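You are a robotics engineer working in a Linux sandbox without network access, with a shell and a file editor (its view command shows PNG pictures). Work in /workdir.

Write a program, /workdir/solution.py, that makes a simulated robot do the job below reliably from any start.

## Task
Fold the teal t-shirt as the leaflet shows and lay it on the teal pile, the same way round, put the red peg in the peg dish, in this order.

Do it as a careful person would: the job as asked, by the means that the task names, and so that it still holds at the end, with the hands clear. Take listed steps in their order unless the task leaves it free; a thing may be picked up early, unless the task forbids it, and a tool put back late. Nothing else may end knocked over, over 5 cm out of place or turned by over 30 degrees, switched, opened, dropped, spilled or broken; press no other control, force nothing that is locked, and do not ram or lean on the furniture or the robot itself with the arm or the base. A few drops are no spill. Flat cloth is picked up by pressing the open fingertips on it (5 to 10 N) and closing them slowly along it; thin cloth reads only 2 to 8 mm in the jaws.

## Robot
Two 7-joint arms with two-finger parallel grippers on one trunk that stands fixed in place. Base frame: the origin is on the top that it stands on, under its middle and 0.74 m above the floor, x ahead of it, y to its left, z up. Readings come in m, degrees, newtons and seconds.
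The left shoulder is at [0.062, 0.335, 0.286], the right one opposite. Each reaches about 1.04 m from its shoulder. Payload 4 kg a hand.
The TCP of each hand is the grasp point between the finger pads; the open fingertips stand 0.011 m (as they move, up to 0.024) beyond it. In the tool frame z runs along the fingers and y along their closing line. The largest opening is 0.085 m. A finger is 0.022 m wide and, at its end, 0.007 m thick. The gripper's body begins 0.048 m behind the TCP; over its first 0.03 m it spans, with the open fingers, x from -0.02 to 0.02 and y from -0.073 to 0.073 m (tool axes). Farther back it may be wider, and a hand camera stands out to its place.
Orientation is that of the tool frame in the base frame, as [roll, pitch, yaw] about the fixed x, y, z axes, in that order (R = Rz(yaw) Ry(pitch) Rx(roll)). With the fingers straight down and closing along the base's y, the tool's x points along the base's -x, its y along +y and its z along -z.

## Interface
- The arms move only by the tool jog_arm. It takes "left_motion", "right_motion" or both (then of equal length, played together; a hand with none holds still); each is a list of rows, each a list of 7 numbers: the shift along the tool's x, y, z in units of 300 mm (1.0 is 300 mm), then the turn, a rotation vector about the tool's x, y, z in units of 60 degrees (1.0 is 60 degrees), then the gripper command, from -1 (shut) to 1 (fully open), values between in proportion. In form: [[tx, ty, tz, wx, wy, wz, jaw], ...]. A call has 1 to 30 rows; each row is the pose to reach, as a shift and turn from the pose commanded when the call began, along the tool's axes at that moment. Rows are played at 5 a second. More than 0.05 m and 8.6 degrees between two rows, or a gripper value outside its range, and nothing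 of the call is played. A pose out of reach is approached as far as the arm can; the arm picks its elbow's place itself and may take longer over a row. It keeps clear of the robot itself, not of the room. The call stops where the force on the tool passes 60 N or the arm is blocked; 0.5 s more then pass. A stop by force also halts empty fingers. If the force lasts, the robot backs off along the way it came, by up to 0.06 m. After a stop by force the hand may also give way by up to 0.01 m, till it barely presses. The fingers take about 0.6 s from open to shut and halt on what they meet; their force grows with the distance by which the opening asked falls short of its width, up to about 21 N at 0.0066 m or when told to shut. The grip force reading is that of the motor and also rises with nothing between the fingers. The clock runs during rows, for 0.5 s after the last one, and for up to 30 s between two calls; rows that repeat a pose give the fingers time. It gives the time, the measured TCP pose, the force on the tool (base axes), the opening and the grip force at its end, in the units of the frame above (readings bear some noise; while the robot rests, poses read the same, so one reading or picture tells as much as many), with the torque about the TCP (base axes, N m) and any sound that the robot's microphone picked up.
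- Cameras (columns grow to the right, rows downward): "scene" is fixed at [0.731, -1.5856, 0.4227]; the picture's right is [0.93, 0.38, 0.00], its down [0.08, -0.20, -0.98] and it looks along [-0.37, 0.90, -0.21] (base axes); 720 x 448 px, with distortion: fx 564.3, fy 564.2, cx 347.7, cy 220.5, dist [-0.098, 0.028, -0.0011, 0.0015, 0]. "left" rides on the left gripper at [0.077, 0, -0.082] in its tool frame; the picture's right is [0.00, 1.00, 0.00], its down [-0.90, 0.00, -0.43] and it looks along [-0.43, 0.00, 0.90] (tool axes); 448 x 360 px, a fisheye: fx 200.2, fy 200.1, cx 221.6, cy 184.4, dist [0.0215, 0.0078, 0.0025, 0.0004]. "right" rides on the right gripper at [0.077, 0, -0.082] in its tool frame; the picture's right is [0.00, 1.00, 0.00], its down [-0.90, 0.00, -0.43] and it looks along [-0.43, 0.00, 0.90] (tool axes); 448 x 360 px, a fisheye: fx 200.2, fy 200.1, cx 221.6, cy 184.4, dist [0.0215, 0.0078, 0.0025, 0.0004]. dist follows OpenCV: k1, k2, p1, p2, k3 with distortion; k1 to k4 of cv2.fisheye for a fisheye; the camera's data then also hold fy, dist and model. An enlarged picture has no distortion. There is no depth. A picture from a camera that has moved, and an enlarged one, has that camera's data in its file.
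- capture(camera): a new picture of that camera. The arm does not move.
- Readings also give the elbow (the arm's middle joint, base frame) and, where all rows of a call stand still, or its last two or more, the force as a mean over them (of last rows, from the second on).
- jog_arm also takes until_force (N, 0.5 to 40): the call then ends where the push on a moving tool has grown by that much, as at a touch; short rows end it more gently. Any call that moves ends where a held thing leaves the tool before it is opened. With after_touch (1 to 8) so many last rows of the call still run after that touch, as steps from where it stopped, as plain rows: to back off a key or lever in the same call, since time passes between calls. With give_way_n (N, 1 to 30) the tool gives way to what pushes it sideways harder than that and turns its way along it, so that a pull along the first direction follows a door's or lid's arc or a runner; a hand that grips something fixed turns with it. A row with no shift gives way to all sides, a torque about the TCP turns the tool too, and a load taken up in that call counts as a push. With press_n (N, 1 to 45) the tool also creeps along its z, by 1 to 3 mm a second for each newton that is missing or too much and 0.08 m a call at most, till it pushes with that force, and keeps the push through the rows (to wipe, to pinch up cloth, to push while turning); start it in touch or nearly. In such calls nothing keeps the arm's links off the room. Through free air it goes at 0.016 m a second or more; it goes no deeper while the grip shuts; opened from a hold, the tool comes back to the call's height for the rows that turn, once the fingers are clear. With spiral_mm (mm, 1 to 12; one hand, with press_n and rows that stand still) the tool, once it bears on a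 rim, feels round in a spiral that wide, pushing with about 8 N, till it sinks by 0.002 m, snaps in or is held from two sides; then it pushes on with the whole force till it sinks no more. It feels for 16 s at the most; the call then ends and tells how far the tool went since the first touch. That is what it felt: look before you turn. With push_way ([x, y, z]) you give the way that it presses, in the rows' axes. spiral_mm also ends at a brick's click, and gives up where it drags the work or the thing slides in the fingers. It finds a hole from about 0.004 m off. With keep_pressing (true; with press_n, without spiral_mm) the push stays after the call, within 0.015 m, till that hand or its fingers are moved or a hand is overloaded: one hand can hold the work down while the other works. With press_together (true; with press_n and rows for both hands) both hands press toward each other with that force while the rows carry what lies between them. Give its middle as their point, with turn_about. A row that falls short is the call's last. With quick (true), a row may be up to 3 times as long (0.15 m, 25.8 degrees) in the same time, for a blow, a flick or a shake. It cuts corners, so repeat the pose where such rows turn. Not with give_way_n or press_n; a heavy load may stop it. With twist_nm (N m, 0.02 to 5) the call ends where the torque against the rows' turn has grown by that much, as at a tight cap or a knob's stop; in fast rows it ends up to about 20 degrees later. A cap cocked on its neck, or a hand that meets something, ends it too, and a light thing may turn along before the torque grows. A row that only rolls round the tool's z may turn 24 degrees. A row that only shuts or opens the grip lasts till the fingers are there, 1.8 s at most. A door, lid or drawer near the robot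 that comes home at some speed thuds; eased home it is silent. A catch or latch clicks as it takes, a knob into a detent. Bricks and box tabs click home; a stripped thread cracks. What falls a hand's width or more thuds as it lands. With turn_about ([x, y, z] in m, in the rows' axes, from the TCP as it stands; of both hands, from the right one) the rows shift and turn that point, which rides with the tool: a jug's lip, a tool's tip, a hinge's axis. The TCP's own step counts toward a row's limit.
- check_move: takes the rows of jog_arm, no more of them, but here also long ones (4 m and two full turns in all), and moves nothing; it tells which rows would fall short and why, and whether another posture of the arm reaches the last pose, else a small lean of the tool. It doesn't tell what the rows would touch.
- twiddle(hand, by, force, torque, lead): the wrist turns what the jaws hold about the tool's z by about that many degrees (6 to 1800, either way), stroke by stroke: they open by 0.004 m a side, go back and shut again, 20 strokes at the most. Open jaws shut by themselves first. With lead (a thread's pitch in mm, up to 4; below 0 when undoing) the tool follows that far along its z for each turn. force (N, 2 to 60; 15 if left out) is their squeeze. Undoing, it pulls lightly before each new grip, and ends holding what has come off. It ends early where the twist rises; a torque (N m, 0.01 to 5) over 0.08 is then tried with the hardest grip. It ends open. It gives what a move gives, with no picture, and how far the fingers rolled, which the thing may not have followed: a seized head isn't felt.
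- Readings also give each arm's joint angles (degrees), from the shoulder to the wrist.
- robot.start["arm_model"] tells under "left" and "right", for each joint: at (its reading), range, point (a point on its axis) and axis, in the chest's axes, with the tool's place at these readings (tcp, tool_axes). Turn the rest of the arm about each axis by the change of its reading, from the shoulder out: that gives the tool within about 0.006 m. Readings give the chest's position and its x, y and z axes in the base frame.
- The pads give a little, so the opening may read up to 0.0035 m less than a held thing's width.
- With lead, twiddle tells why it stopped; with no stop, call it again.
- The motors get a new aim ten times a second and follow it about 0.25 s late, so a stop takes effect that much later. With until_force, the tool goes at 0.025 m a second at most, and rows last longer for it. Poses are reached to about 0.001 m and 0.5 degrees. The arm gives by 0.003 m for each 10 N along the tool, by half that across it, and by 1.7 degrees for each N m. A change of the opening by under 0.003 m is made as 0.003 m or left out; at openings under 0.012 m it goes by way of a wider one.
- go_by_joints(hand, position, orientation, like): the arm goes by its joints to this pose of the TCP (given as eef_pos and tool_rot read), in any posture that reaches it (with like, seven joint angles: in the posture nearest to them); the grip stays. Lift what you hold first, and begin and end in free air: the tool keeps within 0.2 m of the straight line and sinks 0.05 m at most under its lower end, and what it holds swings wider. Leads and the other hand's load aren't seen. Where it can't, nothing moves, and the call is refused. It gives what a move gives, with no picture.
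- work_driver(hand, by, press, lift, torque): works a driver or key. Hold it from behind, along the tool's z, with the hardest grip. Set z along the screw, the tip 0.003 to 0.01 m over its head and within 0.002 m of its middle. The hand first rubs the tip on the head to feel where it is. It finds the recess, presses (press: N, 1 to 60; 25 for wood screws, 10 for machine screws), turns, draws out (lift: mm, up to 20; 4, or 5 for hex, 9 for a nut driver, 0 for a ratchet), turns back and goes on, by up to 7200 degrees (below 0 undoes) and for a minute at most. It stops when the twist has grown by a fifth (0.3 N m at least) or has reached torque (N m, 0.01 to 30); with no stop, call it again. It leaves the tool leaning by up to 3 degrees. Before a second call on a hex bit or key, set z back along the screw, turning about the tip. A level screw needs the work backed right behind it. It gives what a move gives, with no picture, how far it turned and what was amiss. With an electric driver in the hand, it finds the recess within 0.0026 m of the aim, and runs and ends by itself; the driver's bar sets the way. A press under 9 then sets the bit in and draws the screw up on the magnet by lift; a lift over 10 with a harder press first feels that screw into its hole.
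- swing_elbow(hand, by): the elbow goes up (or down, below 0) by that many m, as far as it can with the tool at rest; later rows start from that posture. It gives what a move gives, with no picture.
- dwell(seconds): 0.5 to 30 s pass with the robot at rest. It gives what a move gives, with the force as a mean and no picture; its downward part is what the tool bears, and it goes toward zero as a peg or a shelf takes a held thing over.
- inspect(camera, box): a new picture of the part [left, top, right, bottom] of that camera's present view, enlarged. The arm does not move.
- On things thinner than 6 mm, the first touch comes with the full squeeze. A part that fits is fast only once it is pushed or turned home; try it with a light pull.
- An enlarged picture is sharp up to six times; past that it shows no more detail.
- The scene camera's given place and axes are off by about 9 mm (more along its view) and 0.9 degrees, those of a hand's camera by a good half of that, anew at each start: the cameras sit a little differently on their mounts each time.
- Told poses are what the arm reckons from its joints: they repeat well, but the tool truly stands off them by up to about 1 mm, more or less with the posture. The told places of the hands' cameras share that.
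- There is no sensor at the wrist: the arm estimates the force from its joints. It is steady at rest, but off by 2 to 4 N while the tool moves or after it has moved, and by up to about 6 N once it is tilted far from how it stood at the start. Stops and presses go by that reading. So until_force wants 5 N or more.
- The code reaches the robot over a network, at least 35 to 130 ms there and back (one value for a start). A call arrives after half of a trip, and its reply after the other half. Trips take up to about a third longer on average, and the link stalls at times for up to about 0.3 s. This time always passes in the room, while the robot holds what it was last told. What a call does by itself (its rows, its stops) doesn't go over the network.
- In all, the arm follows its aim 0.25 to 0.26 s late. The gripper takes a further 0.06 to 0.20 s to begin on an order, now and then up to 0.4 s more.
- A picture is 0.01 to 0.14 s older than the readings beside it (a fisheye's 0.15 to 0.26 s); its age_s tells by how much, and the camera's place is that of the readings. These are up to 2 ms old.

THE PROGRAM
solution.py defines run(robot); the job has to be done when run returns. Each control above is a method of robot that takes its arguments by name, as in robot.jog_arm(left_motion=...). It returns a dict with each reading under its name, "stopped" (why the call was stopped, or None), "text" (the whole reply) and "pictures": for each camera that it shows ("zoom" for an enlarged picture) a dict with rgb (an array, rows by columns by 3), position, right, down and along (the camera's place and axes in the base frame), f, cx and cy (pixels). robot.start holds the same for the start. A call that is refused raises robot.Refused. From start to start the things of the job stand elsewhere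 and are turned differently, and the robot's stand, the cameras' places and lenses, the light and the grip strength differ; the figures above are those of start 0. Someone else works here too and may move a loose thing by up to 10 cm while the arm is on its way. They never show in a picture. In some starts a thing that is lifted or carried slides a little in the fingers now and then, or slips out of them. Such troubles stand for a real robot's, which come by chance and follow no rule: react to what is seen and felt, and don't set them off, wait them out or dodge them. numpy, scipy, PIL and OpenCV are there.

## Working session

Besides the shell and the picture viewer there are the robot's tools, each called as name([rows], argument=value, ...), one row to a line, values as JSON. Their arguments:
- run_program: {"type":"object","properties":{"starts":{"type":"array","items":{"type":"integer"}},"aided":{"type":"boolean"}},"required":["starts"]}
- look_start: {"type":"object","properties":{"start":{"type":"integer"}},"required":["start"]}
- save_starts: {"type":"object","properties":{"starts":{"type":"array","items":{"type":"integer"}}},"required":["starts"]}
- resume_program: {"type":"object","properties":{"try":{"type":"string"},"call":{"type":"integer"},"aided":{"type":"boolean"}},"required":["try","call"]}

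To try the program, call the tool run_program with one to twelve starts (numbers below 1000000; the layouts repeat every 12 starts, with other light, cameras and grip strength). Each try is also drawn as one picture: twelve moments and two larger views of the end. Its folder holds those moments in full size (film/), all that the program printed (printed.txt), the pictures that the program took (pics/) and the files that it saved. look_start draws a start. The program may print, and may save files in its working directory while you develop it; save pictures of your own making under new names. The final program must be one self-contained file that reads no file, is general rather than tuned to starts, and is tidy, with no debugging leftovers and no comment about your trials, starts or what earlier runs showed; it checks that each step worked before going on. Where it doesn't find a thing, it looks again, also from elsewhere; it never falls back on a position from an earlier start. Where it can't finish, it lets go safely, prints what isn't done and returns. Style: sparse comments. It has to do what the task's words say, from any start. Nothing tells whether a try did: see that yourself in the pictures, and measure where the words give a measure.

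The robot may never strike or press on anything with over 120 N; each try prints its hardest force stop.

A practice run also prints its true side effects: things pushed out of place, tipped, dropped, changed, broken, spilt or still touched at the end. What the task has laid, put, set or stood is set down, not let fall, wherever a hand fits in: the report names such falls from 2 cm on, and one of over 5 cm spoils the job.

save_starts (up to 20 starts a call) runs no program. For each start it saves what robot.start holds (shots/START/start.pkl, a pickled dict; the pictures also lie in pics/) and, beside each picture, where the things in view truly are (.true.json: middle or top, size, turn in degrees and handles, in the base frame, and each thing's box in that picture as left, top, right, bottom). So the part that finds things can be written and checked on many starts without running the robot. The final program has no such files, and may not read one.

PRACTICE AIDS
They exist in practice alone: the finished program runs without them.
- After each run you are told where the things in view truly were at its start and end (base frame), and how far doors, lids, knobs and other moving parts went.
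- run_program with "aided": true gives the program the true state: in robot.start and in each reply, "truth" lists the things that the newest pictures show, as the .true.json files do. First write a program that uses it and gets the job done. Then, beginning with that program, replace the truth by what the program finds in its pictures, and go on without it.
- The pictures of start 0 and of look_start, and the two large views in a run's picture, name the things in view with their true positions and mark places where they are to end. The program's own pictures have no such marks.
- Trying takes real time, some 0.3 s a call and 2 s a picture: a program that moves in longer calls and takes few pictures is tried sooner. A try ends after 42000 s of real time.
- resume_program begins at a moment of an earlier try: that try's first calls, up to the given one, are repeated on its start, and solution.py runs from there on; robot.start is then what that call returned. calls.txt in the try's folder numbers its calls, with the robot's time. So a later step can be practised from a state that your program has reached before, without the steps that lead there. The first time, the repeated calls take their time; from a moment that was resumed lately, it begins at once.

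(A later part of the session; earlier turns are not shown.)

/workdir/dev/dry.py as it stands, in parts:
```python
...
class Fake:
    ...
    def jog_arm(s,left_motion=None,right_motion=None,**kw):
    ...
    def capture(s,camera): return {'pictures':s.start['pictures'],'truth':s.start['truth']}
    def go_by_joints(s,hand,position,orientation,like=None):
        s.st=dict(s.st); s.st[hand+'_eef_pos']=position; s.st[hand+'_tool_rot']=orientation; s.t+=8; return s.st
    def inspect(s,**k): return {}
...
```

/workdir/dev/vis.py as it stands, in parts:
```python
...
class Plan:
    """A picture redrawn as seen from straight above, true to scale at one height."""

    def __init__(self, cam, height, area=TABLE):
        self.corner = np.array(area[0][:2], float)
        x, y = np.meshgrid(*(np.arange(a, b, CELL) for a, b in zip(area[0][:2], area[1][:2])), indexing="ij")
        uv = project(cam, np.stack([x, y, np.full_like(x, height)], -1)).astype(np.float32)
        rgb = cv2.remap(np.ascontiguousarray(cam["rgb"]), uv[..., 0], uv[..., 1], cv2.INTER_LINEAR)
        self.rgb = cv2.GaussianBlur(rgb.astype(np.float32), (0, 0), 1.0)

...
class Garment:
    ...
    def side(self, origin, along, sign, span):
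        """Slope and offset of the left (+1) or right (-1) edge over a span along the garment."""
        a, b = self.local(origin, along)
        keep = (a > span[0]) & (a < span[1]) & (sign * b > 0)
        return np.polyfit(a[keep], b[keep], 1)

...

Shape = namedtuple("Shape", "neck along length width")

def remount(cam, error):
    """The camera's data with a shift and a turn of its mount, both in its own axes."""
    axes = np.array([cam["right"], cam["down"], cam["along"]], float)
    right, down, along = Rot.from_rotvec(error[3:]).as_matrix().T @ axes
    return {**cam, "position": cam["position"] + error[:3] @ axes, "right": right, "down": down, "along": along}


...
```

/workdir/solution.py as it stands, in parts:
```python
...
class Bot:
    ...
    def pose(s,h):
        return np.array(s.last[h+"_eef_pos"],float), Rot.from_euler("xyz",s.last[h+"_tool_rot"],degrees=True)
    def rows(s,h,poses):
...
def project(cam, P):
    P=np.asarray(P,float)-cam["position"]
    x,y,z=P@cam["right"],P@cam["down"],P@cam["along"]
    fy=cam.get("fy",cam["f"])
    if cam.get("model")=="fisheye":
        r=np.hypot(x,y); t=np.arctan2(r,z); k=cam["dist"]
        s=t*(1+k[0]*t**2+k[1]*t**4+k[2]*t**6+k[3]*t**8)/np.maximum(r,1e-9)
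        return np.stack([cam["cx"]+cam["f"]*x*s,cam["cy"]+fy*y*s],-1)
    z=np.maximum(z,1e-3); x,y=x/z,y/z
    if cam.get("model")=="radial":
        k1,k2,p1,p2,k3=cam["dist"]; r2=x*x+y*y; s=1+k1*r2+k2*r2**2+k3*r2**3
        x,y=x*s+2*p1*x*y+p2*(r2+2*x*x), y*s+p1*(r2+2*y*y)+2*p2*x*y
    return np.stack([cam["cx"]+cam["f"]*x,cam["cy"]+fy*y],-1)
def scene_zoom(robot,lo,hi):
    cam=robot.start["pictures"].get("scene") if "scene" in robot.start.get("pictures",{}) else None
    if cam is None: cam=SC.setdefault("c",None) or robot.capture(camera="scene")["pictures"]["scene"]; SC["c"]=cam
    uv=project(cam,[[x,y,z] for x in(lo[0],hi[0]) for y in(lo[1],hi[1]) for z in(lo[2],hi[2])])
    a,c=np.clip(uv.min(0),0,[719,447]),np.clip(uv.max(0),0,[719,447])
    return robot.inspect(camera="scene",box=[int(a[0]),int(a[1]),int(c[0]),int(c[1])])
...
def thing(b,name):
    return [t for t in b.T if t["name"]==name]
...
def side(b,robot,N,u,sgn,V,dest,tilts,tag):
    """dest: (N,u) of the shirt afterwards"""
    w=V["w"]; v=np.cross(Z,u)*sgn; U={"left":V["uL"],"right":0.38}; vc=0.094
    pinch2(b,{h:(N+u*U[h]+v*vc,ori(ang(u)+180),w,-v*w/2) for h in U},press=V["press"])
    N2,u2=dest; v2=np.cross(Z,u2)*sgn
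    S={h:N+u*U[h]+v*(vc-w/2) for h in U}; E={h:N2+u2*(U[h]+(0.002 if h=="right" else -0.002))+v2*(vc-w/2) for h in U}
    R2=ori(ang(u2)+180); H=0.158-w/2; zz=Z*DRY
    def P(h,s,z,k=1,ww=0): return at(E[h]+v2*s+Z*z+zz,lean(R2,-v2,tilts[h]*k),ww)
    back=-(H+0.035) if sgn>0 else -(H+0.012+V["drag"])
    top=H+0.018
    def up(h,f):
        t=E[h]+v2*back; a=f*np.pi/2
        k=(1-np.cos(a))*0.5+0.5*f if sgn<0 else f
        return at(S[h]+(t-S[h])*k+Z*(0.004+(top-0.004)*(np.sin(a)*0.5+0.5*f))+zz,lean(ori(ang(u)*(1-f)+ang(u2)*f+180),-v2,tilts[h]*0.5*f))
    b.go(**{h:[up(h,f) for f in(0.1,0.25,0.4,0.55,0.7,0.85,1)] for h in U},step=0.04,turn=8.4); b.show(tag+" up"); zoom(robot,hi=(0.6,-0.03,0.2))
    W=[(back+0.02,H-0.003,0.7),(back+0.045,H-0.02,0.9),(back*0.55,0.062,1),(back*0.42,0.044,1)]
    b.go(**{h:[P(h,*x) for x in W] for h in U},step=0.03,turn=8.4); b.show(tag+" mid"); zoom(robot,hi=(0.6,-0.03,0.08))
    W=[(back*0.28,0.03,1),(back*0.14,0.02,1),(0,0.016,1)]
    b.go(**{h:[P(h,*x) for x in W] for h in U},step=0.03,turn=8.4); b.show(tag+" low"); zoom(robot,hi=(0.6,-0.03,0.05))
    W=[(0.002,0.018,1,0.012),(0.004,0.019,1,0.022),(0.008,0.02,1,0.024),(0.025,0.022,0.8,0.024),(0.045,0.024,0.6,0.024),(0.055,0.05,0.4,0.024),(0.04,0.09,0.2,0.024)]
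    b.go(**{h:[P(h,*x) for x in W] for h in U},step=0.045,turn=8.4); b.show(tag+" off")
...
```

View /workdir/pics/z.png

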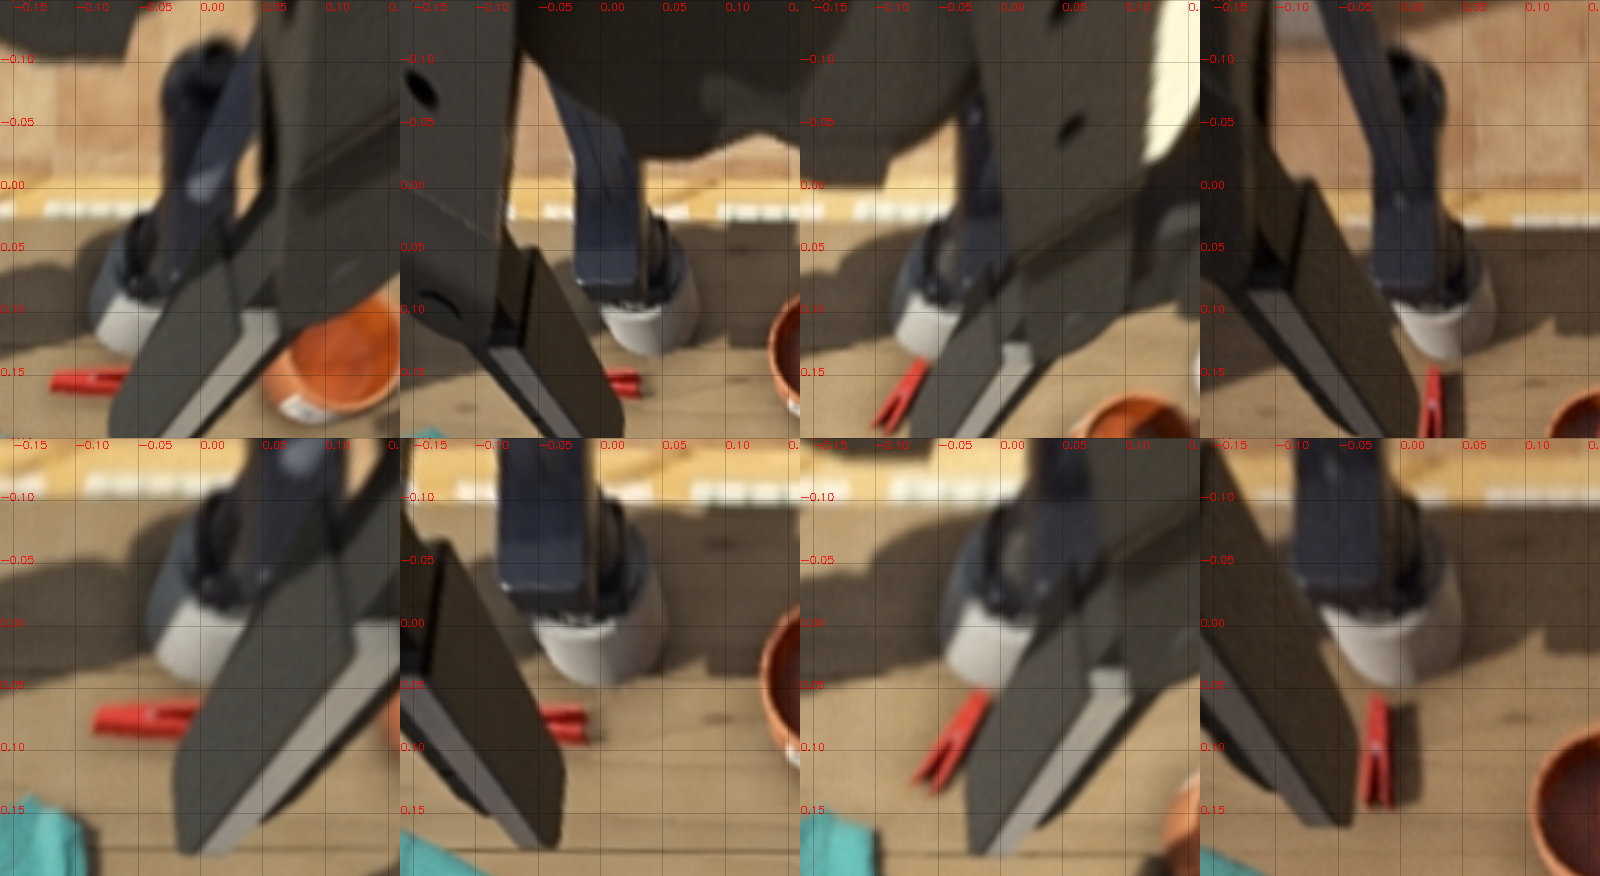

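```bash
cd /workdir; cat > dev/main.py <<'E'
"""Fold the t-shirt, lay it on the pile, then put the peg in its dish.

The shirt stays print up: each of the leaflet's three creases is pinched with both
hands, lifted, and laid down again so that the part beyond it trails underneath.
"""
from collections import namedtuple
from itertools import product

import cv2
import numpy as np
from scipy import ndimage
from scipy.optimize import least_squares
from scipy.spatial.transform import Rotation as Rot

X, Y, Z = np.eye(3)
HANDS = ("left", "right")
OPEN = 0.085
CAMERA_IN_TOOL = np.array([0.077, 0, -0.082])
RIGHT_SHOULDER = np.array([0.062, -0.335, 0.286])
WRIST_BEHIND_TCP = 0.31
WRIST_REACH = (0.26, 0.715)
ELBOW_OUT = dict(position=[0.5, -0.25, 0.2], orientation=[180, 0, 0], like=[-31, 46, -74, 94, 46, 76, -51])

# Balls (centre, radius) round the hand, in tool axes, and round the robot's own mast and pedestals.
HAND_BALLS = [((0, s * 0.024, 0), 0.013) for s in (1, -1)] + [((0, s * 0.038, -0.06), 0.024) for s in (1, -1)] + [
    ((0, 0, -0.11), 0.04), ((0, 0, -0.17), 0.047), ((0.075, 0, -0.095), 0.025), ((0.06, 0, -0.2), 0.04)]
STAND_BALLS = [((0, 0, 0.025), 0.052), ((0, 0, 0.07), 0.042), ((-0.02, 0, 0.16), 0.022), ((-0.04, 0, 0.23), 0.022)] + [
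    ((x, y, 0.1), 0.015) for x in (0, 0.022, 0.044, 0.066) for y in (-0.015, 0.015)] + [
    ((0.062, y, z), 0.058) for y in (-0.335, 0.335) for z in (0.04, 0.11, 0.18, 0.25)]

CELL = 0.001
TABLE = ((-0.05, -0.62), (0.66, 0.37))
CLOTH = 0.003

CREASES = {1: 0.081, -1: 0.088}
SIDE_PINCH = 0.05
SIDE_PRESS = 9
COLLAR_GRIP = 0.058
SECOND_PULL = 0.015
MIDDLE_PINCH = 0.07
MIDDLE_PRESS = 10
MIDDLE_SPREAD = 0.05
MIDDLE_LEAN = {"left": 14, "right": 28}
COLLAR_EXCESS = 0.004
TRAIL = 0.03
TOE_IN = 0

Pose = namedtuple("Pose", "place turn opening", defaults=(None, None))
Shape = namedtuple("Shape", "neck along length width")
Peg = namedtuple("Peg", "middle along rim")


class Unfinished(Exception):
    pass


def unit(v):
    return v / np.linalg.norm(v)


def heading(v):
    return np.degrees(np.arctan2(v[1], v[0]))


def leftward(v):
    return np.cross(Z, v)


def downward(facing):
    """Fingers straight down, the hand's camera on the side of the direction given."""
    return Rot.from_euler("xz", [180, heading(facing)], degrees=True)


def leaning(turn, toward, degrees):
    """The same turn with the fingertips swung toward a level direction."""
    return Rot.from_rotvec(np.cross(toward, Z) * degrees, degrees=True) * turn


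def finger_length(opening):
    """How far the fingertips stand beyond the TCP."""
    return np.sqrt(0.057 ** 2 - (opening / 2 - 0.006) ** 2) - 0.033


def tips_at(point, turn, opening=0.0):
    return Pose(point - turn.apply(Z) * finger_length(opening), turn, opening)


def lowest_corner(turn, opening=0.0):
    """How far a leaning hand's lowest fingertip corner lies under the point between its tips."""
    return 0.011 * abs(turn.apply(X)[2]) + (opening / 2 + 0.006) * abs(turn.apply(Y)[2])


def wrist_distance(pose):
    return np.linalg.norm(pose.place - pose.turn.apply(Z) * WRIST_BEHIND_TCP - RIGHT_SHOULDER)


def clearance(pose, balls):
    own = pose.place + pose.turn.apply([c for c, _ in HAND_BALLS])
    gaps = np.linalg.norm(own[:, None] - np.array([c for c, _ in balls]), axis=-1)
    return (gaps - np.add.outer([r for _, r in HAND_BALLS], [r for _, r in balls])).min()


def project(cam, points):
    rel = np.asarray(points, float) - cam["position"]
    x, y, z = rel @ cam["right"], rel @ cam["down"], rel @ cam["along"]
    if cam.get("model") != "fisheye": return np.stack([cam["cx"] + cam["f"] * x / z, cam["cy"] + cam["f"] * y / z], -1)  #X
    r = np.maximum(np.hypot(x, y), 1e-9)
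    angle = np.arctan2(r, z)
    scale = angle * np.polyval([*cam["dist"][::-1], 1], angle * angle) / r
    return np.stack([cam["cx"] + cam["f"] * x * scale, cam["cy"] + cam["fy"] * y * scale], -1)


def remount(cam, error):
    """The camera's data with a shift and a turn of its mount, both in its own axes."""
    axes = np.array([cam["right"], cam["down"], cam["along"]], float)
    right, down, along = Rot.from_rotvec(error[3:]).as_matrix().T @ axes
    return {**cam, "position": cam["position"] + error[:3] @ axes, "right": right, "down": down, "along": along}


def calibrate(sights):
    """Mount error and true places of marks from sights (camera, mark's name, its apparent place)."""
    names = sorted({name for _, name, _ in sights})
    first = np.array([np.mean([seen for _, n, seen in sights if n == name], 0) for name in names])

    def places(x):
        return dict(zip(names, first + x[6:].reshape(-1, 3)))

    def misfit(x):
        marks = places(x)
        pixels = [project(remount(cam, x[:6]), marks[name]) - project(cam, seen) for cam, name, seen in sights]
        level = [(marks[name][2] - CLOTH) / 0.0005 for name in names if name != "pile"]
        return np.r_[np.ravel(pixels) / 0.3, x[:6] / [0.004, 0.004, 0.008, 0.008, 0.008, 0.008], level]

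    fit = least_squares(misfit, np.zeros(6 + first.size), loss="soft_l1", f_scale=2.0, x_scale=0.005, max_nfev=40)
    return fit.x[:6], places(fit.x)


class Garment:
    """A garment's outline and the middle of its print, as points on the table's plane."""

    def __init__(self, rim, middle, area, motif):
        self.rim, self.middle, self.area, self.motif = rim, middle, area, motif

    def local(self, origin, along):
        rel = self.rim - origin
        return rel @ along, rel @ leftward(along)

    def side(self, origin, along, sign, span):
        """Slope and offset of the left (+1) or right (-1) edge over a span along the garment."""
        a, b = self.local(origin, along)
        keep = (a > span[0]) & (a < span[1]) & (sign * b > 0)
        return np.polyfit(a[keep], b[keep], 1)

    def ends(self, origin, along):
        a, b = self.local(origin, along)
        central = abs(b) < 0.03
        return np.median(a[central & (a < a.mean())]), np.median(a[central & (a > a.mean())])

    def shape(self, along, span):
        """The shape squared to the side edges over a share of the length, from a rough direction."""
        origin = self.middle
        for _ in range(3):
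            near, far = self.ends(origin, along)
            part = near + np.array(span) * (far - near)
            left, right = (self.side(origin, along, sign, part) for sign in (1, -1))
            slope, offset = (left + right) / 2
            origin = origin + leftward(along) * offset
            along = unit(along + leftward(along) * slope)
        near, far = self.ends(origin, along)
        return Shape(origin + along * near, along, far - near, np.polyval(left - right, part.mean()))


class Plan:
    """A picture redrawn as seen from straight above, true to scale at one height."""

    def __init__(self, cam, height, area=TABLE):
        self.corner = np.array(area[0][:2], float)
        x, y = np.meshgrid(*(np.arange(a, b, CELL) for a, b in zip(area[0][:2], area[1][:2])), indexing="ij")
        pixels = project(cam, np.stack([x, y, np.full_like(x, height)], -1)).astype(np.float32)
        rgb = cv2.remap(np.ascontiguousarray(cam["rgb"]), pixels[..., 0], pixels[..., 1], cv2.INTER_LINEAR)
        self.r, self.g, self.b = np.moveaxis(cv2.GaussianBlur(rgb.astype(np.float32), (0, 0), 1.0), -1, 0)

    def place(self, cells):
        xy = self.corner + np.asarray(cells, float) * CELL
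        return np.concatenate([xy, np.zeros_like(xy[..., :1])], -1)

    def blobs(self, mask, least):
        labels, count = ndimage.label(ndimage.binary_opening(mask, iterations=2))
        areas = np.bincount(labels.ravel()) * CELL ** 2
        return [labels == i for i in range(1, count + 1) if areas[i] > least]

    def rim(self, mask):
        lines = cv2.findContours(mask.astype(np.uint8), cv2.RETR_EXTERNAL, cv2.CHAIN_APPROX_NONE)[0]
        return self.place(max(lines, key=len)[:, 0, ::-1])

    def middle(self, mask):
        return self.place(np.argwhere(mask).mean(0))

    def garments(self):
        teal = (np.minimum(self.g, self.b) - self.r) / (self.g + self.r + 20) > 0.045
        found = []
        for mask in self.blobs(teal, 0.02):
            whole = ndimage.binary_fill_holes(mask)
            depth = ndimage.distance_transform_edt(whole & ~mask) * CELL
            motif = self.middle(depth > depth.max() / 2) if depth.max() > 0.01 else None
            found.append(Garment(self.rim(whole), self.middle(whole), whole.sum() * CELL ** 2, motif))
        return found

    def red_rims(self):
        red = (self.r - self.g) / (self.r + self.g + 20) > 0.19
        return [self.rim(mask) for mask in self.blobs(ndimage.binary_closing(red, iterations=2), 0.0005)]

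    def peg(self):
        for rim in self.red_rims():
            middle, size, angle = cv2.minAreaRect(rim[:, :2].astype(np.float32))
            if 0.06 < max(size) < 0.1 and min(size) < 0.04:
                along = np.linalg.svd(rim - rim.mean(0), full_matrices=False)[2][0]
                ends = (rim - rim.mean(0)) @ along
                return Peg(rim.mean(0) + along * (ends.min() + ends.max()) / 2, along, rim)
        return None

    def dish(self):
        for rim in self.red_rims():
            hull = cv2.convexHull(rim[:, :2].astype(np.float32))
            middle, radius = cv2.minEnclosingCircle(hull)
            if 0.05 < radius < 0.075 and cv2.contourArea(hull) > 0.75 * np.pi * radius ** 2:
                return np.array([*middle, 0.0])
        return None


class Arms:
    def __init__(self, robot):
        self.robot, self.state = robot, robot.start
        self.opening = {hand: OPEN for hand in HANDS}

    def pose(self, hand):
        turn = Rot.from_euler("xyz", self.state[hand + "_tool_rot"], degrees=True)
        return Pose(np.array(self.state[hand + "_eef_pos"], float), turn, self.opening[hand])

    def width(self, hand):
        return self.state[hand + "_width"]

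    def play(self, paths, **options):
        """Plays one pose a row for each hand; returns why the robot stopped, if it did."""
        for first in range(0, len(next(iter(paths.values()))), 30):
            motions = {}
            for hand, path in paths.items():
                now, part = self.pose(hand), path[first:first + 30]
                back = now.turn.inv()
                motions[hand + "_motion"] = [np.r_[back.apply(p.place - now.place) / 0.3, (back * p.turn).as_rotvec(degrees=True) / 60,
                                                   np.clip(2 * p.opening / OPEN - 1, -1, 1)].tolist() for p in part]
                self.opening[hand] = part[-1].opening
            self.state = self.robot.jog_arm(**motions, **options)
            short(self, {h: p[first:first + 30][-1] for h, p in paths.items()})  #X
            if self.state["stopped"]:
                return self.state["stopped"]
        return None

    def move(self, left=None, right=None, step=0.047, rest=0, **options):
        """Takes the hands through their waypoints together; a waypoint's missing parts are kept."""
        ways = {hand: way if isinstance(way, list) else [way] for hand, way in zip(HANDS, (left, right)) if way}
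        paths = {hand: [self.pose(hand)] for hand in ways}
        for goals in zip(*ways.values()):
            legs = {}
            for hand, goal in zip(ways, goals):
                start = paths[hand][-1]
                goal = Pose(*(old if new is None else new for old, new in zip(start, goal)))
                legs[hand] = start, goal.place - start.place, (start.turn.inv() * goal.turn).as_rotvec(), goal.opening - start.opening
            rows = int(max(max(np.linalg.norm(shift) / step, np.linalg.norm(turn) / 0.145) for _, shift, turn, _ in legs.values())) + 1
            for hand, (start, shift, turn, widen) in legs.items():
                paths[hand] += [Pose(start.place + shift * t, start.turn * Rot.from_rotvec(turn * t), start.opening + widen * t)
                                for t in np.arange(1, rows + 1) / rows]
        return self.play({hand: path[1:] + path[-1:] * rest for hand, path in paths.items()}, **options)

    def pinch(self, grips, opening, force, thickness):
        """grips: hand -> (point on the cloth, turn, way to the finger that stays put). True if all hold cloth."""
        def above(height):
            return {hand: tips_at(point + Z * (height + lowest_corner(turn)), turn, opening) for hand, (point, turn, _) in grips.items()}

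        high, near, touching = (above(thickness + gap) for gap in (0.04, 0.008, -0.002))
        self.move(**{hand: [high[hand], near[hand], touching[hand]] for hand in grips})
        rows = int(np.ceil(opening / 0.005 - 1e-6))
        paths = {}
        for hand, (point, turn, way) in grips.items():
            level = self.pose(hand).place[2]
            paths[hand] = []
            for share in np.minimum(np.arange(1, rows + 3) / rows, 1):
                left = opening * (1 - share)
                pose = tips_at(point + way * opening / 2 * share, turn, left)
                pose.place[2] = level - 0.85 * (finger_length(left) - finger_length(opening)) * turn.apply(Z)[2]
                paths[hand].append(pose)
        self.play(paths, press_n=force)
        note(self, "shut")  #X
        return all(self.width(hand) > 0.002 for hand in grips)


class Job:
    def __init__(self, robot):
        self.robot, self.arms = robot, Arms(robot)
        self.mount = np.zeros(6)
        self.to_do = ["folding the t-shirt and laying it on the pile", "putting the peg in the dish"]

    def picture(self):
        reply = self.robot.capture(camera="right")
        keep_truth(reply)  #X
        return remount(reply["pictures"]["right"], self.mount)

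    def look(self, over, height, facing=X):
        """A picture by the right hand's camera from straight above a point."""
        turn = leaning(downward(facing), facing, 10)
        place = np.array([over[0], over[1], height]) - turn.apply(CAMERA_IN_TOOL)
        self.arms.move(right=Pose(place, turn), rest=2)
        return self.picture()

    def find(self, what, over, height, read):
        """Looks from above a point, and from round about it, till read(picture) finds the thing."""
        for shift in (0 * Z, 0.05 * Z - 0.06 * Y, 0.05 * X + 0.04 * Y, 0.08 * Z + 0.08 * X - 0.1 * Y):
            found = read(self.look(over + shift, height + shift[2]))
            if found is not None:
                return found
        raise Unfinished(f"could not find {what}")

    def find_garment(self, what, over, level):
        def read(cam):
            near = [g for g in Plan(cam, level).garments() if g.motif is not None and np.linalg.norm(g.middle - over) < 0.16]
            return min(near, key=lambda g: np.linalg.norm(g.middle - over), default=None)

        return self.find(what, over + 0.02 * X, 0.42, read)

    def park_left(self):
        self.arms.move(left=[Pose(np.array([0.33, 0.05, 0.24]), downward(X), OPEN), Pose(np.array([0.36, 0.48, 0.28]))])

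    def survey(self):
        """Finds shirt and pile and, from several views of them, how the right camera sits on its mount."""
        self.arms.move(left=[Pose(np.array([0.42, 0.25, 0.3]), downward(-Y)), Pose(np.array([0.36, 0.48, 0.28]), downward(X))],
                       right=[Pose(np.array([0.45, -0.33, 0.33])), Pose(np.array([0.43, -0.28, 0.36]))])
        views = [self.look((0.36, -0.28), 0.45, -X)]
        self.arms.state = self.robot.go_by_joints(hand="right", **ELBOW_OUT)
        views += [self.look(over, height) for over, height in (((0.42, 0.14), 0.42), ((0.4, -0.08), 0.34), ((0.39, -0.29), 0.45))]
        sights = []
        for cam in views:
            for garment in Plan(cam, CLOTH).garments():
                if garment.motif is None:
                    continue
                marks = {"shirt" if garment.area > 0.09 else "pile": garment.motif}
                if "shirt" in marks and np.linalg.norm((garment.middle - cam["position"])[:2]) < 0.12:
                    shape = garment.shape(unit(garment.middle - garment.motif), (0.5, 0.93))
                    marks.update(neck=shape.neck, hem=shape.neck + shape.along * shape.length)
                sights += [(cam, name, place + CLOTH * Z) for name, place in marks.items()]
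        if not {"shirt", "pile"} <= {name for _, name, _ in sights}:
            raise Unfinished("could not find a spread shirt and a pile, both print up")
        self.mount, marks = calibrate(sights)
        self.pile_top = marks["pile"][2]
        self.pile = self.read_pile(min(Plan(remount(views[1], self.mount), self.pile_top - 0.005).garments(), key=lambda g: np.linalg.norm(g.middle - marks["pile"])))
        log("mount", self.mount, marks, self.pile)  #X
        return marks["shirt"] * (X + Y) + 0.05 * X

    def read_pile(self, garment):
        return garment.shape(unit(garment.motif - garment.middle), (0.25, 0.8))

    def fold_side(self, sign, start, goal, sleeve, swing, tilts):
        """Lifts the left (+1) or right (-1) crease and lays it down with side and sleeve underneath.

        start and goal give the shirt's place; swing is how far inward of its goal the crease is lifted.
        """
        arms, crease = self.arms, CREASES[sign]
        stations = {"left": COLLAR_GRIP, "right": start.length - 0.05}
        outward, outward_then = sign * leftward(start.along), sign * leftward(goal.along)
        grips = {hand: (start.neck + start.along * a + outward * crease, downward(start.along), -outward) for hand, a in stations.items()}
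        arms.move(left=[Pose(np.array([0.3, 0.05, 0.2]), downward(X), SIDE_PINCH), Pose(grips["left"][0] + 0.14 * Z + 0.04 * X + 0.05 * Y)],
                  right=[Pose(grips["right"][0] + 0.2 * Z - 0.03 * X, downward(X), SIDE_PINCH), Pose(grips["right"][0] + 0.14 * Z)])
        if not arms.pinch(grips, SIDE_PINCH, SIDE_PRESS, CLOTH):
            raise Unfinished("could not pinch the shirt")
        hang = sleeve - crease - SIDE_PINCH / 2
        lifted = {hand: point - outward * SIDE_PINCH / 2 for hand, (point, _, _) in grips.items()}
        laid = {hand: goal.neck + goal.along * (a + (0.002 if hand == "right" else -0.002)) + outward_then * (crease - SIDE_PINCH / 2)
                for hand, a in stations.items()}

        def rising(hand, share):
            arc = share * np.pi / 2
            across = share if sign > 0 else (1 - np.cos(arc) + share) / 2
            point = lifted[hand] + (laid[hand] - outward_then * swing - lifted[hand]) * across
            turn = leaning(downward(start.along + (goal.along - start.along) * share), -outward_then, tilts[hand] * share / 2)
            return tips_at(point + Z * (0.004 + (hang + 0.012) * (np.sin(arc) + share) / 2), turn)

        def at(hand, out, height, tilt=1.0, opening=0.0):
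            turn = leaning(downward(goal.along), -outward_then, tilts[hand] * tilt)
            return tips_at(laid[hand] + outward_then * out + Z * height, turn, opening)

        arms.move(**{hand: [rising(hand, share) for share in (0.1, 0.25, 0.4, 0.55, 0.7, 0.85, 1)] for hand in HANDS}, step=0.04)
        note(arms, "up", (0.12, -0.4, 0), (0.6, -0.03, 0.2))  #X
        descent = [(0.02 - swing, hang - 0.003, 0.7), (0.045 - swing, hang - 0.022, 0.9), (-0.56 * swing, 0.068), (-0.42 * swing, 0.048),
                   (-0.28 * swing, 0.032), (-0.14 * swing, 0.021), (0, 0.016)]
        arms.move(**{hand: [at(hand, *point) for point in descent] for hand in HANDS}, step=0.03)
        note(arms, "low")  #X
        release = [(0.002, 0.018, 1, 0.012), (0.004, 0.019, 1, 0.022), (0.008, 0.02, 1, 0.024), (0.025, 0.022, 0.8, 0.024),
                   (0.045, 0.024, 0.6, 0.024), (0.055, 0.05, 0.4, 0.024), (0.04, 0.11, 0.1, 0.024)]
        arms.move(**{hand: [at(hand, *point) for point in release] for hand in HANDS})
        arms.move(left=[Pose(np.array([0.28, 0.0, 0.2]), downward(X), OPEN), Pose(np.array([0.33, 0.15, 0.25]))],
                  right=[Pose(laid["right"] + 0.2 * Z - 0.03 * X, downward(X), OPEN), Pose(laid["right"] + 0.26 * Z - 0.1 * X)])

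    def fold_sides(self, around):
        """Returns roughly where the middle of the folded strip lies."""
        shirt = self.find_garment("the shirt", around, CLOTH)
        flat = shirt.shape(unit(shirt.middle - shirt.motif), (0.5, 0.93))
        sleeve = abs(shirt.local(flat.neck, flat.along)[1]).max()
        log("flat", flat, sleeve)  #X
        pile = self.pile
        pile_side = min((pile.neck + pile.along * a - leftward(pile.along) * pile.width / 2)[1] for a in (-0.02, pile.length))
        goal = flat._replace(neck=np.array([0.152, min(-0.095, pile_side - 0.085) - CREASES[1], 0]), along=X)
        self.fold_side(1, flat, goal, sleeve, sleeve - CREASES[1] + 0.01, {"left": 25, "right": 25})

        shirt = self.find_garment("the shirt", goal.neck + 0.2 * X - 0.03 * Y, 0.008)
        note(self.arms, "S1", (0.12, -0.45, 0), (0.6, -0.03, 0.03), True)  #X
        along = shirt.shape(X, (0.5, 0.93)).along
        half = flat._replace(neck=shirt.motif + along * shirt.ends(shirt.motif, along)[0], along=along)
        first = shirt.side(half.neck, along, 1, (0.05, 0.4))
        folded = np.polyval(first, 0.2)
        log("half", half, first, folded)  #X
        goal = half._replace(neck=half.neck - leftward(along) * SECOND_PULL)
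        self.fold_side(-1, half, goal, sleeve, folded + CREASES[-1] - SIDE_PINCH / 2 - 0.012 + SECOND_PULL, {"left": 0, "right": 40})
        return goal.neck + along * flat.length / 2

    def fold_onto_pile(self, around):
        """Lifts the strip by its middle and drapes both halves on the pile, the collar's on top."""
        arms = self.arms
        self.park_left()
        self.pile = pile = self.read_pile(self.find_garment("the pile", self.pile.neck + self.pile.along * 0.1, self.pile_top - 0.005))
        shirt = self.find_garment("the shirt", around, 0.01)
        note(arms, "S2", (0.12, -0.35, 0), (0.6, -0.03, 0.03), True)  #X
        strip = shirt.shape(X, (0.25, 0.75))
        log("strip", strip, pile)  #X
        middle = strip.neck + strip.along * (strip.length / 2 + COLLAR_EXCESS)
        sides = {"left": 1, "right": -1}

        def turn(hand, along, tilt=0.0, toe=0.0):
            outward = sides[hand] * leftward(along)
            return leaning(leaning(downward(outward), -outward, MIDDLE_LEAN[hand] + toe), -along, tilt)

        def at(hand, point, along, tilt=0.0, opening=0.0, toe=0.0):
            return tips_at(point + sides[hand] * leftward(along) * MIDDLE_SPREAD, turn(hand, along, tilt, toe), opening)

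        apart = {hand: Pose(middle + sides[hand] * leftward(strip.along) * 0.13 + 0.15 * Z, turn(hand, strip.along), MIDDLE_PINCH) for hand in HANDS}
        arms.move(left=[Pose(np.array([0.38, 0.2, 0.24]), downward(X + Y)), apart["left"]],
                  right=[Pose(middle - 0.13 * Y + 0.25 * Z, downward(X - Y)), apart["right"]])
        grips = {hand: (middle + sides[hand] * leftward(strip.along) * MIDDLE_SPREAD, turn(hand, strip.along), -strip.along) for hand in HANDS}
        if not arms.pinch(grips, MIDDLE_PINCH, MIDDLE_PRESS, 0.008):
            raise Unfinished("could not pinch the shirt")
        hang = strip.length / 2 - MIDDLE_PINCH / 2 + 0.004
        ridge = middle - strip.along * MIDDLE_PINCH / 2
        clear = hang + self.pile_top + 0.016
        arms.move(**{hand: [at(hand, ridge + Z * height, strip.along, toe=TOE_IN * min(1, height / 0.15)) for height in (0.02, 0.06, 0.15, clear)] for hand in HANDS}, step=0.035)
        note(arms, "up")  #X
        laid = pile.neck + pile.along * (pile.length + 0.004 - MIDDLE_PINCH / 2) + Z * self.pile_top
        tilt = next((t for t in range(30, 0, -2) if wrist_distance(at("right", laid + 0.03 * Z + 0.015 * pile.along, pile.along, t)) < WRIST_REACH[1]), 0)
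        log("tilt", tilt)  #X

        def over_pile(hand, ahead, height, share=1.0, opening=0.0):
            return at(hand, laid + pile.along * ahead + Z * height, pile.along, tilt * share, opening, TOE_IN * min(1, height / 0.1))

        def trailing(height):
            return 0.028 - height - TRAIL * min(1, (height - 0.028) / 0.06), height

        start = trailing(hang - 0.02)[0] - 0.045
        arms.move(**{hand: [over_pile(hand, start, hang + 0.016, 0.3), over_pile(hand, start + 0.015, hang - 0.012, 0.5)] for hand in HANDS}, step=0.035)
        note(arms, "there", (0.2, 0, 0), (0.6, 0.33, 0.28))  #X
        drape = [(*trailing(hang - 0.02), 0.7), (*trailing(0.12), 0.9), trailing(0.088)]
        arms.move(**{hand: [over_pile(hand, *point) for point in drape] for hand in HANDS}, step=0.025)
        note(arms, "lay1", (0.25, 0, 0), (0.6, 0.33, 0.18))  #X
        drape = [trailing(0.06), trailing(0.04), (0, 0.028)]
        arms.move(**{hand: [over_pile(hand, *point) for point in drape] for hand in HANDS}, step=0.025)
        note(arms, "lay2", (0.25, 0, 0), (0.6, 0.33, 0.12))  #X
        release = [(0.002, 0.03, 1, 0.025), (0.004, 0.031, 1, 0.038), (0.008, 0.032, 1, 0.04), (0.02, 0.045, 0.8, 0.04),
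                   (0.02, 0.075, 0.5, 0.04), (0.005, 0.12, 0.1, 0.04)]
        arms.move(**{hand: [over_pile(hand, *point) for point in release] for hand in HANDS})
        if PAT: pat(self, pile, turn)  #X
        arms.move(left=[Pose(laid + 0.2 * Z + 0.15 * Y, downward(X + Y), OPEN), Pose(np.array([0.36, 0.48, 0.28]), downward(X))],
                  right=[Pose(laid + 0.2 * Z - 0.1 * Y - 0.04 * X, downward(X - Y), OPEN), Pose(laid + 0.27 * Z - 0.08 * Y - 0.1 * X, downward(X))])
        self.stack = self.find_garment("the stack", pile.neck + pile.along * 0.1, self.pile_top + 0.02)
        note(arms, "S3", pile.neck + pile.along * 0.1 - [0.14, 0.13, 0], pile.neck + pile.along * 0.1 + [0.14, 0.13, 0.09], True)  #X

    def peg_grip(self, peg, dish):
        """The grip across the peg that keeps the hand best clear of its surroundings."""
        balls = STAND_BALLS + [(point + Z * (self.pile_top + 0.02), 0.02) for point in self.stack.rim[::20]]
        balls += [(dish + 0.055 * np.array([np.cos(a), np.sin(a), 0]) + 0.028 * Z, 0.01) for a in np.arange(0, 6.28, 0.3)]
        options = []
        for facing, shift, pitch, roll in product((peg.along, -peg.along), (0, -0.012, 0.012), (0, -6, 6, -14, 14, -22, 22), (0, -10, 10)):
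            turn = leaning(leaning(downward(facing), facing, pitch), leftward(facing), roll)
            pose = tips_at(peg.middle + facing * shift + Z * (0.002 + lowest_corner(turn, 0.03)), turn, 0.02)._replace(opening=0.044)
            if facing[0] > -0.45 and wrist_distance(pose) > WRIST_REACH[0]:
                options.append((min(clearance(pose, balls), 0.02) - 0.0002 * abs(pitch) - 0.0005 * abs(roll) - 0.2 * abs(shift) + 0.001 * facing[0], pose))
        if not options:
            raise Unfinished("the peg lies out of reach")
        log("grip score", max(o[0] for o in options))  #X
        return max(options, key=lambda option: option[0])[1]

    def pick_peg(self, peg, dish):
        """Returns the grip and where the peg lay, or None if it is not in the hand."""
        arms = self.arms
        for _ in range(4):
            grip = self.peg_grip(peg, dish)
            hover = Pose(grip.place - grip.turn.apply(Z) * 0.09, grip.turn, OPEN)
            level = max(arms.pose("right").place[2], 0.17)
            arms.move(right=[Pose(hover.place * (X + Y) + Z * level, grip.turn, OPEN), hover._replace(opening=0.06)], rest=2)
            seen = Plan(self.picture(), 0.012, (peg.middle - 0.17, peg.middle + 0.17)).peg()
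            log("peg", peg[:2], seen and seen[:2])  #X
            if seen is None:
                return None
            settled = np.linalg.norm(seen.middle - peg.middle) < 0.008 and abs(seen.along @ peg.along) > 0.985
            peg = seen
            if settled:
                break
            arms.move(right=Pose(hover.place + 0.06 * Z))
        else:
            return None
        grip = Pose(grip.place + self.lateral(grip, peg), grip.turn, grip.opening)
        arms.move(right=[Pose(grip.place - grip.turn.apply(Z) * 0.04, grip.turn, grip.opening), grip], step=0.025, rest=1)
        arms.move(right=Pose(grip.place, grip.turn, 0.0), rest=1)
        note(arms, "peg shut")  #X
        arms.move(right=[hover._replace(opening=0.0), Pose(hover.place + 0.06 * Z)], step=0.03)
        note(arms, "peg up")  #X
        return (grip, peg) if arms.width("right") > 0.006 else None

    def lateral(self, grip, peg):
        across = leftward(peg.along)
        return across * ((peg.middle - grip.place - grip.turn.apply(Z) * finger_length(0.02)) @ across)

    def place_peg(self, grip, peg, dish):
        arms = self.arms

        def read(cam):
            return Plan(cam, 0.033).dish()

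        arms.move(right=Pose(np.array([max(dish[0], 0.17), (dish[1] + peg.middle[1]) / 2, 0.2]), downward(X)))
        dish = self.find("the dish", np.array([max(dish[0] - 0.02, 0.15), min(dish[1], 0.18), 0]), 0.3, read)
        log("dish", dish)  #X
        balls = STAND_BALLS + [(point + Z * (self.pile_top + 0.02), 0.02) for point in self.stack.rim[::20]]
        options = []
        for yaw in range(-90, 91, 15):
            spin = Rot.from_euler("z", yaw - heading(grip.turn.apply(X)), degrees=True)
            pose = Pose(dish + spin.apply(grip.place - peg.middle) + 0.005 * Z, spin * grip.turn, 0.0)
            options.append((min(clearance(pose, balls), 0.03) - 0.00005 * abs(yaw), pose))
        rest = max(options, key=lambda option: option[0])[1]
        arms.move(right=[Pose(rest.place + 0.13 * Z, rest.turn), Pose(rest.place + 0.015 * Z)], step=0.035)
        if arms.width("right") < 0.006:
            return
        arms.move(right=Pose(rest.place - 0.008 * Z), step=0.005, until_force=6)
        note(arms, "peg down")  #X
        arms.move(right=Pose(None, None, 0.04), rest=1)
        arms.move(right=Pose(rest.place + 0.14 * Z), step=0.03)

    def stow_peg(self):
        around = np.array([0.24, 0.07, 0])
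        dish = self.find("the dish", around, 0.38, lambda cam: Plan(cam, 0.033).dish())
        for _ in range(4):
            peg = self.find("the peg", around, 0.38, lambda cam: Plan(cam, 0.012).peg())
            held = self.pick_peg(peg, dish)
            if held:
                self.place_peg(*held, dish)
                self.arms.move(right=Pose(None, None, OPEN))
                self.look((max(dish[0], 0.15), min(dish[1], 0.18)), 0.28)
                return
            self.arms.move(right=Pose(self.arms.pose("right").place * (X + Y) + 0.2 * Z, None, OPEN))
        raise Unfinished("could not pick up the peg")


def run(robot):
    job = Job(robot)
    variant(robot, job)  #X
    try:
        job.fold_onto_pile(job.fold_sides(job.survey()))
        job.to_do.pop(0)
        job.stow_peg()
        job.to_do.pop(0)
    except Unfinished as trouble:
        print(f"Not done: {' and '.join(job.to_do)} ({trouble}).")
E
cat > dev/hooks.py <<'E'


import time
np.set_printoptions(precision=4, suppress=True, linewidth=250)
T0 = time.time(); LOG = open('log.txt', 'w'); G = {}
STARTS={0:(0.5525,-0.4526),1:(0.5148,-0.4035),2:(0.5148,-0.4431),3:(0.4609,-0.48),4:(0.464,-0.5935),5:(0.4527,-0.4945),6:(0.4871,-0.3086),7:(0.438,-0.3941),8:(0.4603,-0.4141),9:(0.4677,-0.4002),10:(0.4885,-0.474),11:(0.4245,-0.4613)}
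def which(robot):
    p=robot.start["right_eef_pos"]; return min(STARTS,key=lambda k:np.hypot(STARTS[k][0]-p[0],STARTS[k][1]-p[1]))
def log(*a): print(*a, file=LOG, flush=True)
def keep_truth(reply): G['truth'] = reply.get('truth')
def short(arms, ends):
    if arms.state["stopped"]: log("STOP", arms.state["stopped"])
    for h, p in ends.items():
        q = arms.pose(h); e = np.linalg.norm(q.place - p.place); r = np.degrees((q.turn.inv() * p.turn).magnitude())
        if e > 0.012 or r > 3: log("SHORT", h, round(e, 4), round(r, 1), p.place, arms.state[h + '_joint angles'], arms.state["text"].split('\n')[-1][:300])
def scene_zoom(robot, lo, hi):
    cam = robot.start["pictures"].get("scene")
    P = np.array([[x,y,z] for x in(lo[0],hi[0]) for y in(lo[1],hi[1]) for z in(lo[2],hi[2])]) - cam["position"]
    z = P @ cam["along"]; uv = np.c_[cam["cx"] + cam["f"] * (P @ cam["right"]) / z, cam["cy"] + cam["f"] * (P @ cam["down"]) / z]
    a, c = np.clip(uv.min(0),0,[719,447]), np.clip(uv.max(0),0,[719,447])
    robot.inspect(camera="scene", box=[int(a[0]),int(a[1]),int(c[0]),int(c[1])])
def note(arms, tag, lo=None, hi=None, top=False):
    L = arms.state
    log(tag, "t=%.1f" % L["time_s"], *[f"| {h[0]} {np.array(L[h+'_eef_pos'])} F{np.array(L[h+'_ft_force'])} w={L[h+'_width']} g={L[h+'_gripper_force']} q{np.round(L[h+'_joint angles']).astype(int)}" for h in HANDS], "rt=%.0f" % (time.time() - T0))
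    if top:
        arms.robot.inspect(camera="right", box=[112,20,332,240] if tag[:2] != "S3" else [147,55,297,205])
        log("TRUTH", tag, [t for t in G.get('truth') or [] if t['name'] == 'teal t-shirt'])
    if lo is not None: scene_zoom(arms.robot, lo, hi)
E
cat > dev/v5.py <<'E'
PAT = False
def pat(job, pile, turn):
    arms = job.arms; c = pile.neck + pile.along * 0.105 + Z * job.pile_top; n = leftward(pile.along); S = {"left": 1, "right": -1}
    note(arms, "prepat", c - [0.14, 0.13, 0.042], c + [0.14, 0.13, 0.05])
    for a in (0.05, -0.04):
        P = lambda h, z: tips_at(c + pile.along * a + n * S[h] * 0.068 + Z * z, turn(h, pile.along), 0.05)
        arms.move(**{h: [P(h, 0.07), P(h, 0.04), P(h, 0.016)] for h in HANDS}, step=0.03, rest=2); note(arms, "pat")
        arms.move(**{h: [P(h, 0.07)] for h in HANDS}, step=0.03)
def variant(robot, job):
    k = which(robot); V = {}
    V["CREASES"] = [{1: 0.081, -1: 0.088}, {1: 0.074, -1: 0.082}][k % 2]
    V["SECOND_PULL"] = [0.012, 0.024][k // 2 % 2]
    V["MIDDLE_PINCH"] = [0.06, 0.07, 0.08][k % 3]
    V["MIDDLE_SPREAD"] = [0.042, 0.056][k // 6]
    V["TRAIL"] = [0.02, 0.05][k // 3 % 2]
    V["TOE_IN"] = 5 if k in (1, 4, 6, 11) else 0
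    V["PAT"] = k in (0, 3, 7, 10)
    V["COLLAR_GRIP"] = 0.048 if k in (0, 3, 5, 6, 9, 10) else 0.06
    globals().update(V); log(k, V)
E
cat > dev/build.sh <<'E'
#!/bin/bash
# build.sh final | build.sh variants.py
cd /workdir
if [ "$1" = final ]; then grep -v '#X$' dev/main.py > solution.py; else cat dev/main.py dev/hooks.py "$1" > solution.py; fi
python3 -c "compile(open('solution.py').read(),'s','exec')"
E
chmod +x dev/build.sh; dev/build.sh dev/v5.py; python3 - <<'E'
import os; os.chdir('/tmp')
exec(open('/workdir/solution.py').read())
print(downward(X).as_euler('xyz',degrees=True), downward(-X).as_euler('xyz',degrees=True), downward(-Y).apply(X), downward(-Y).as_euler('xyz',degrees=True))
E
```

```text
[180.   0.   0.] [ 180.    0. -180.] [ 0. -1.  0.] [180.   0. -90.]
```

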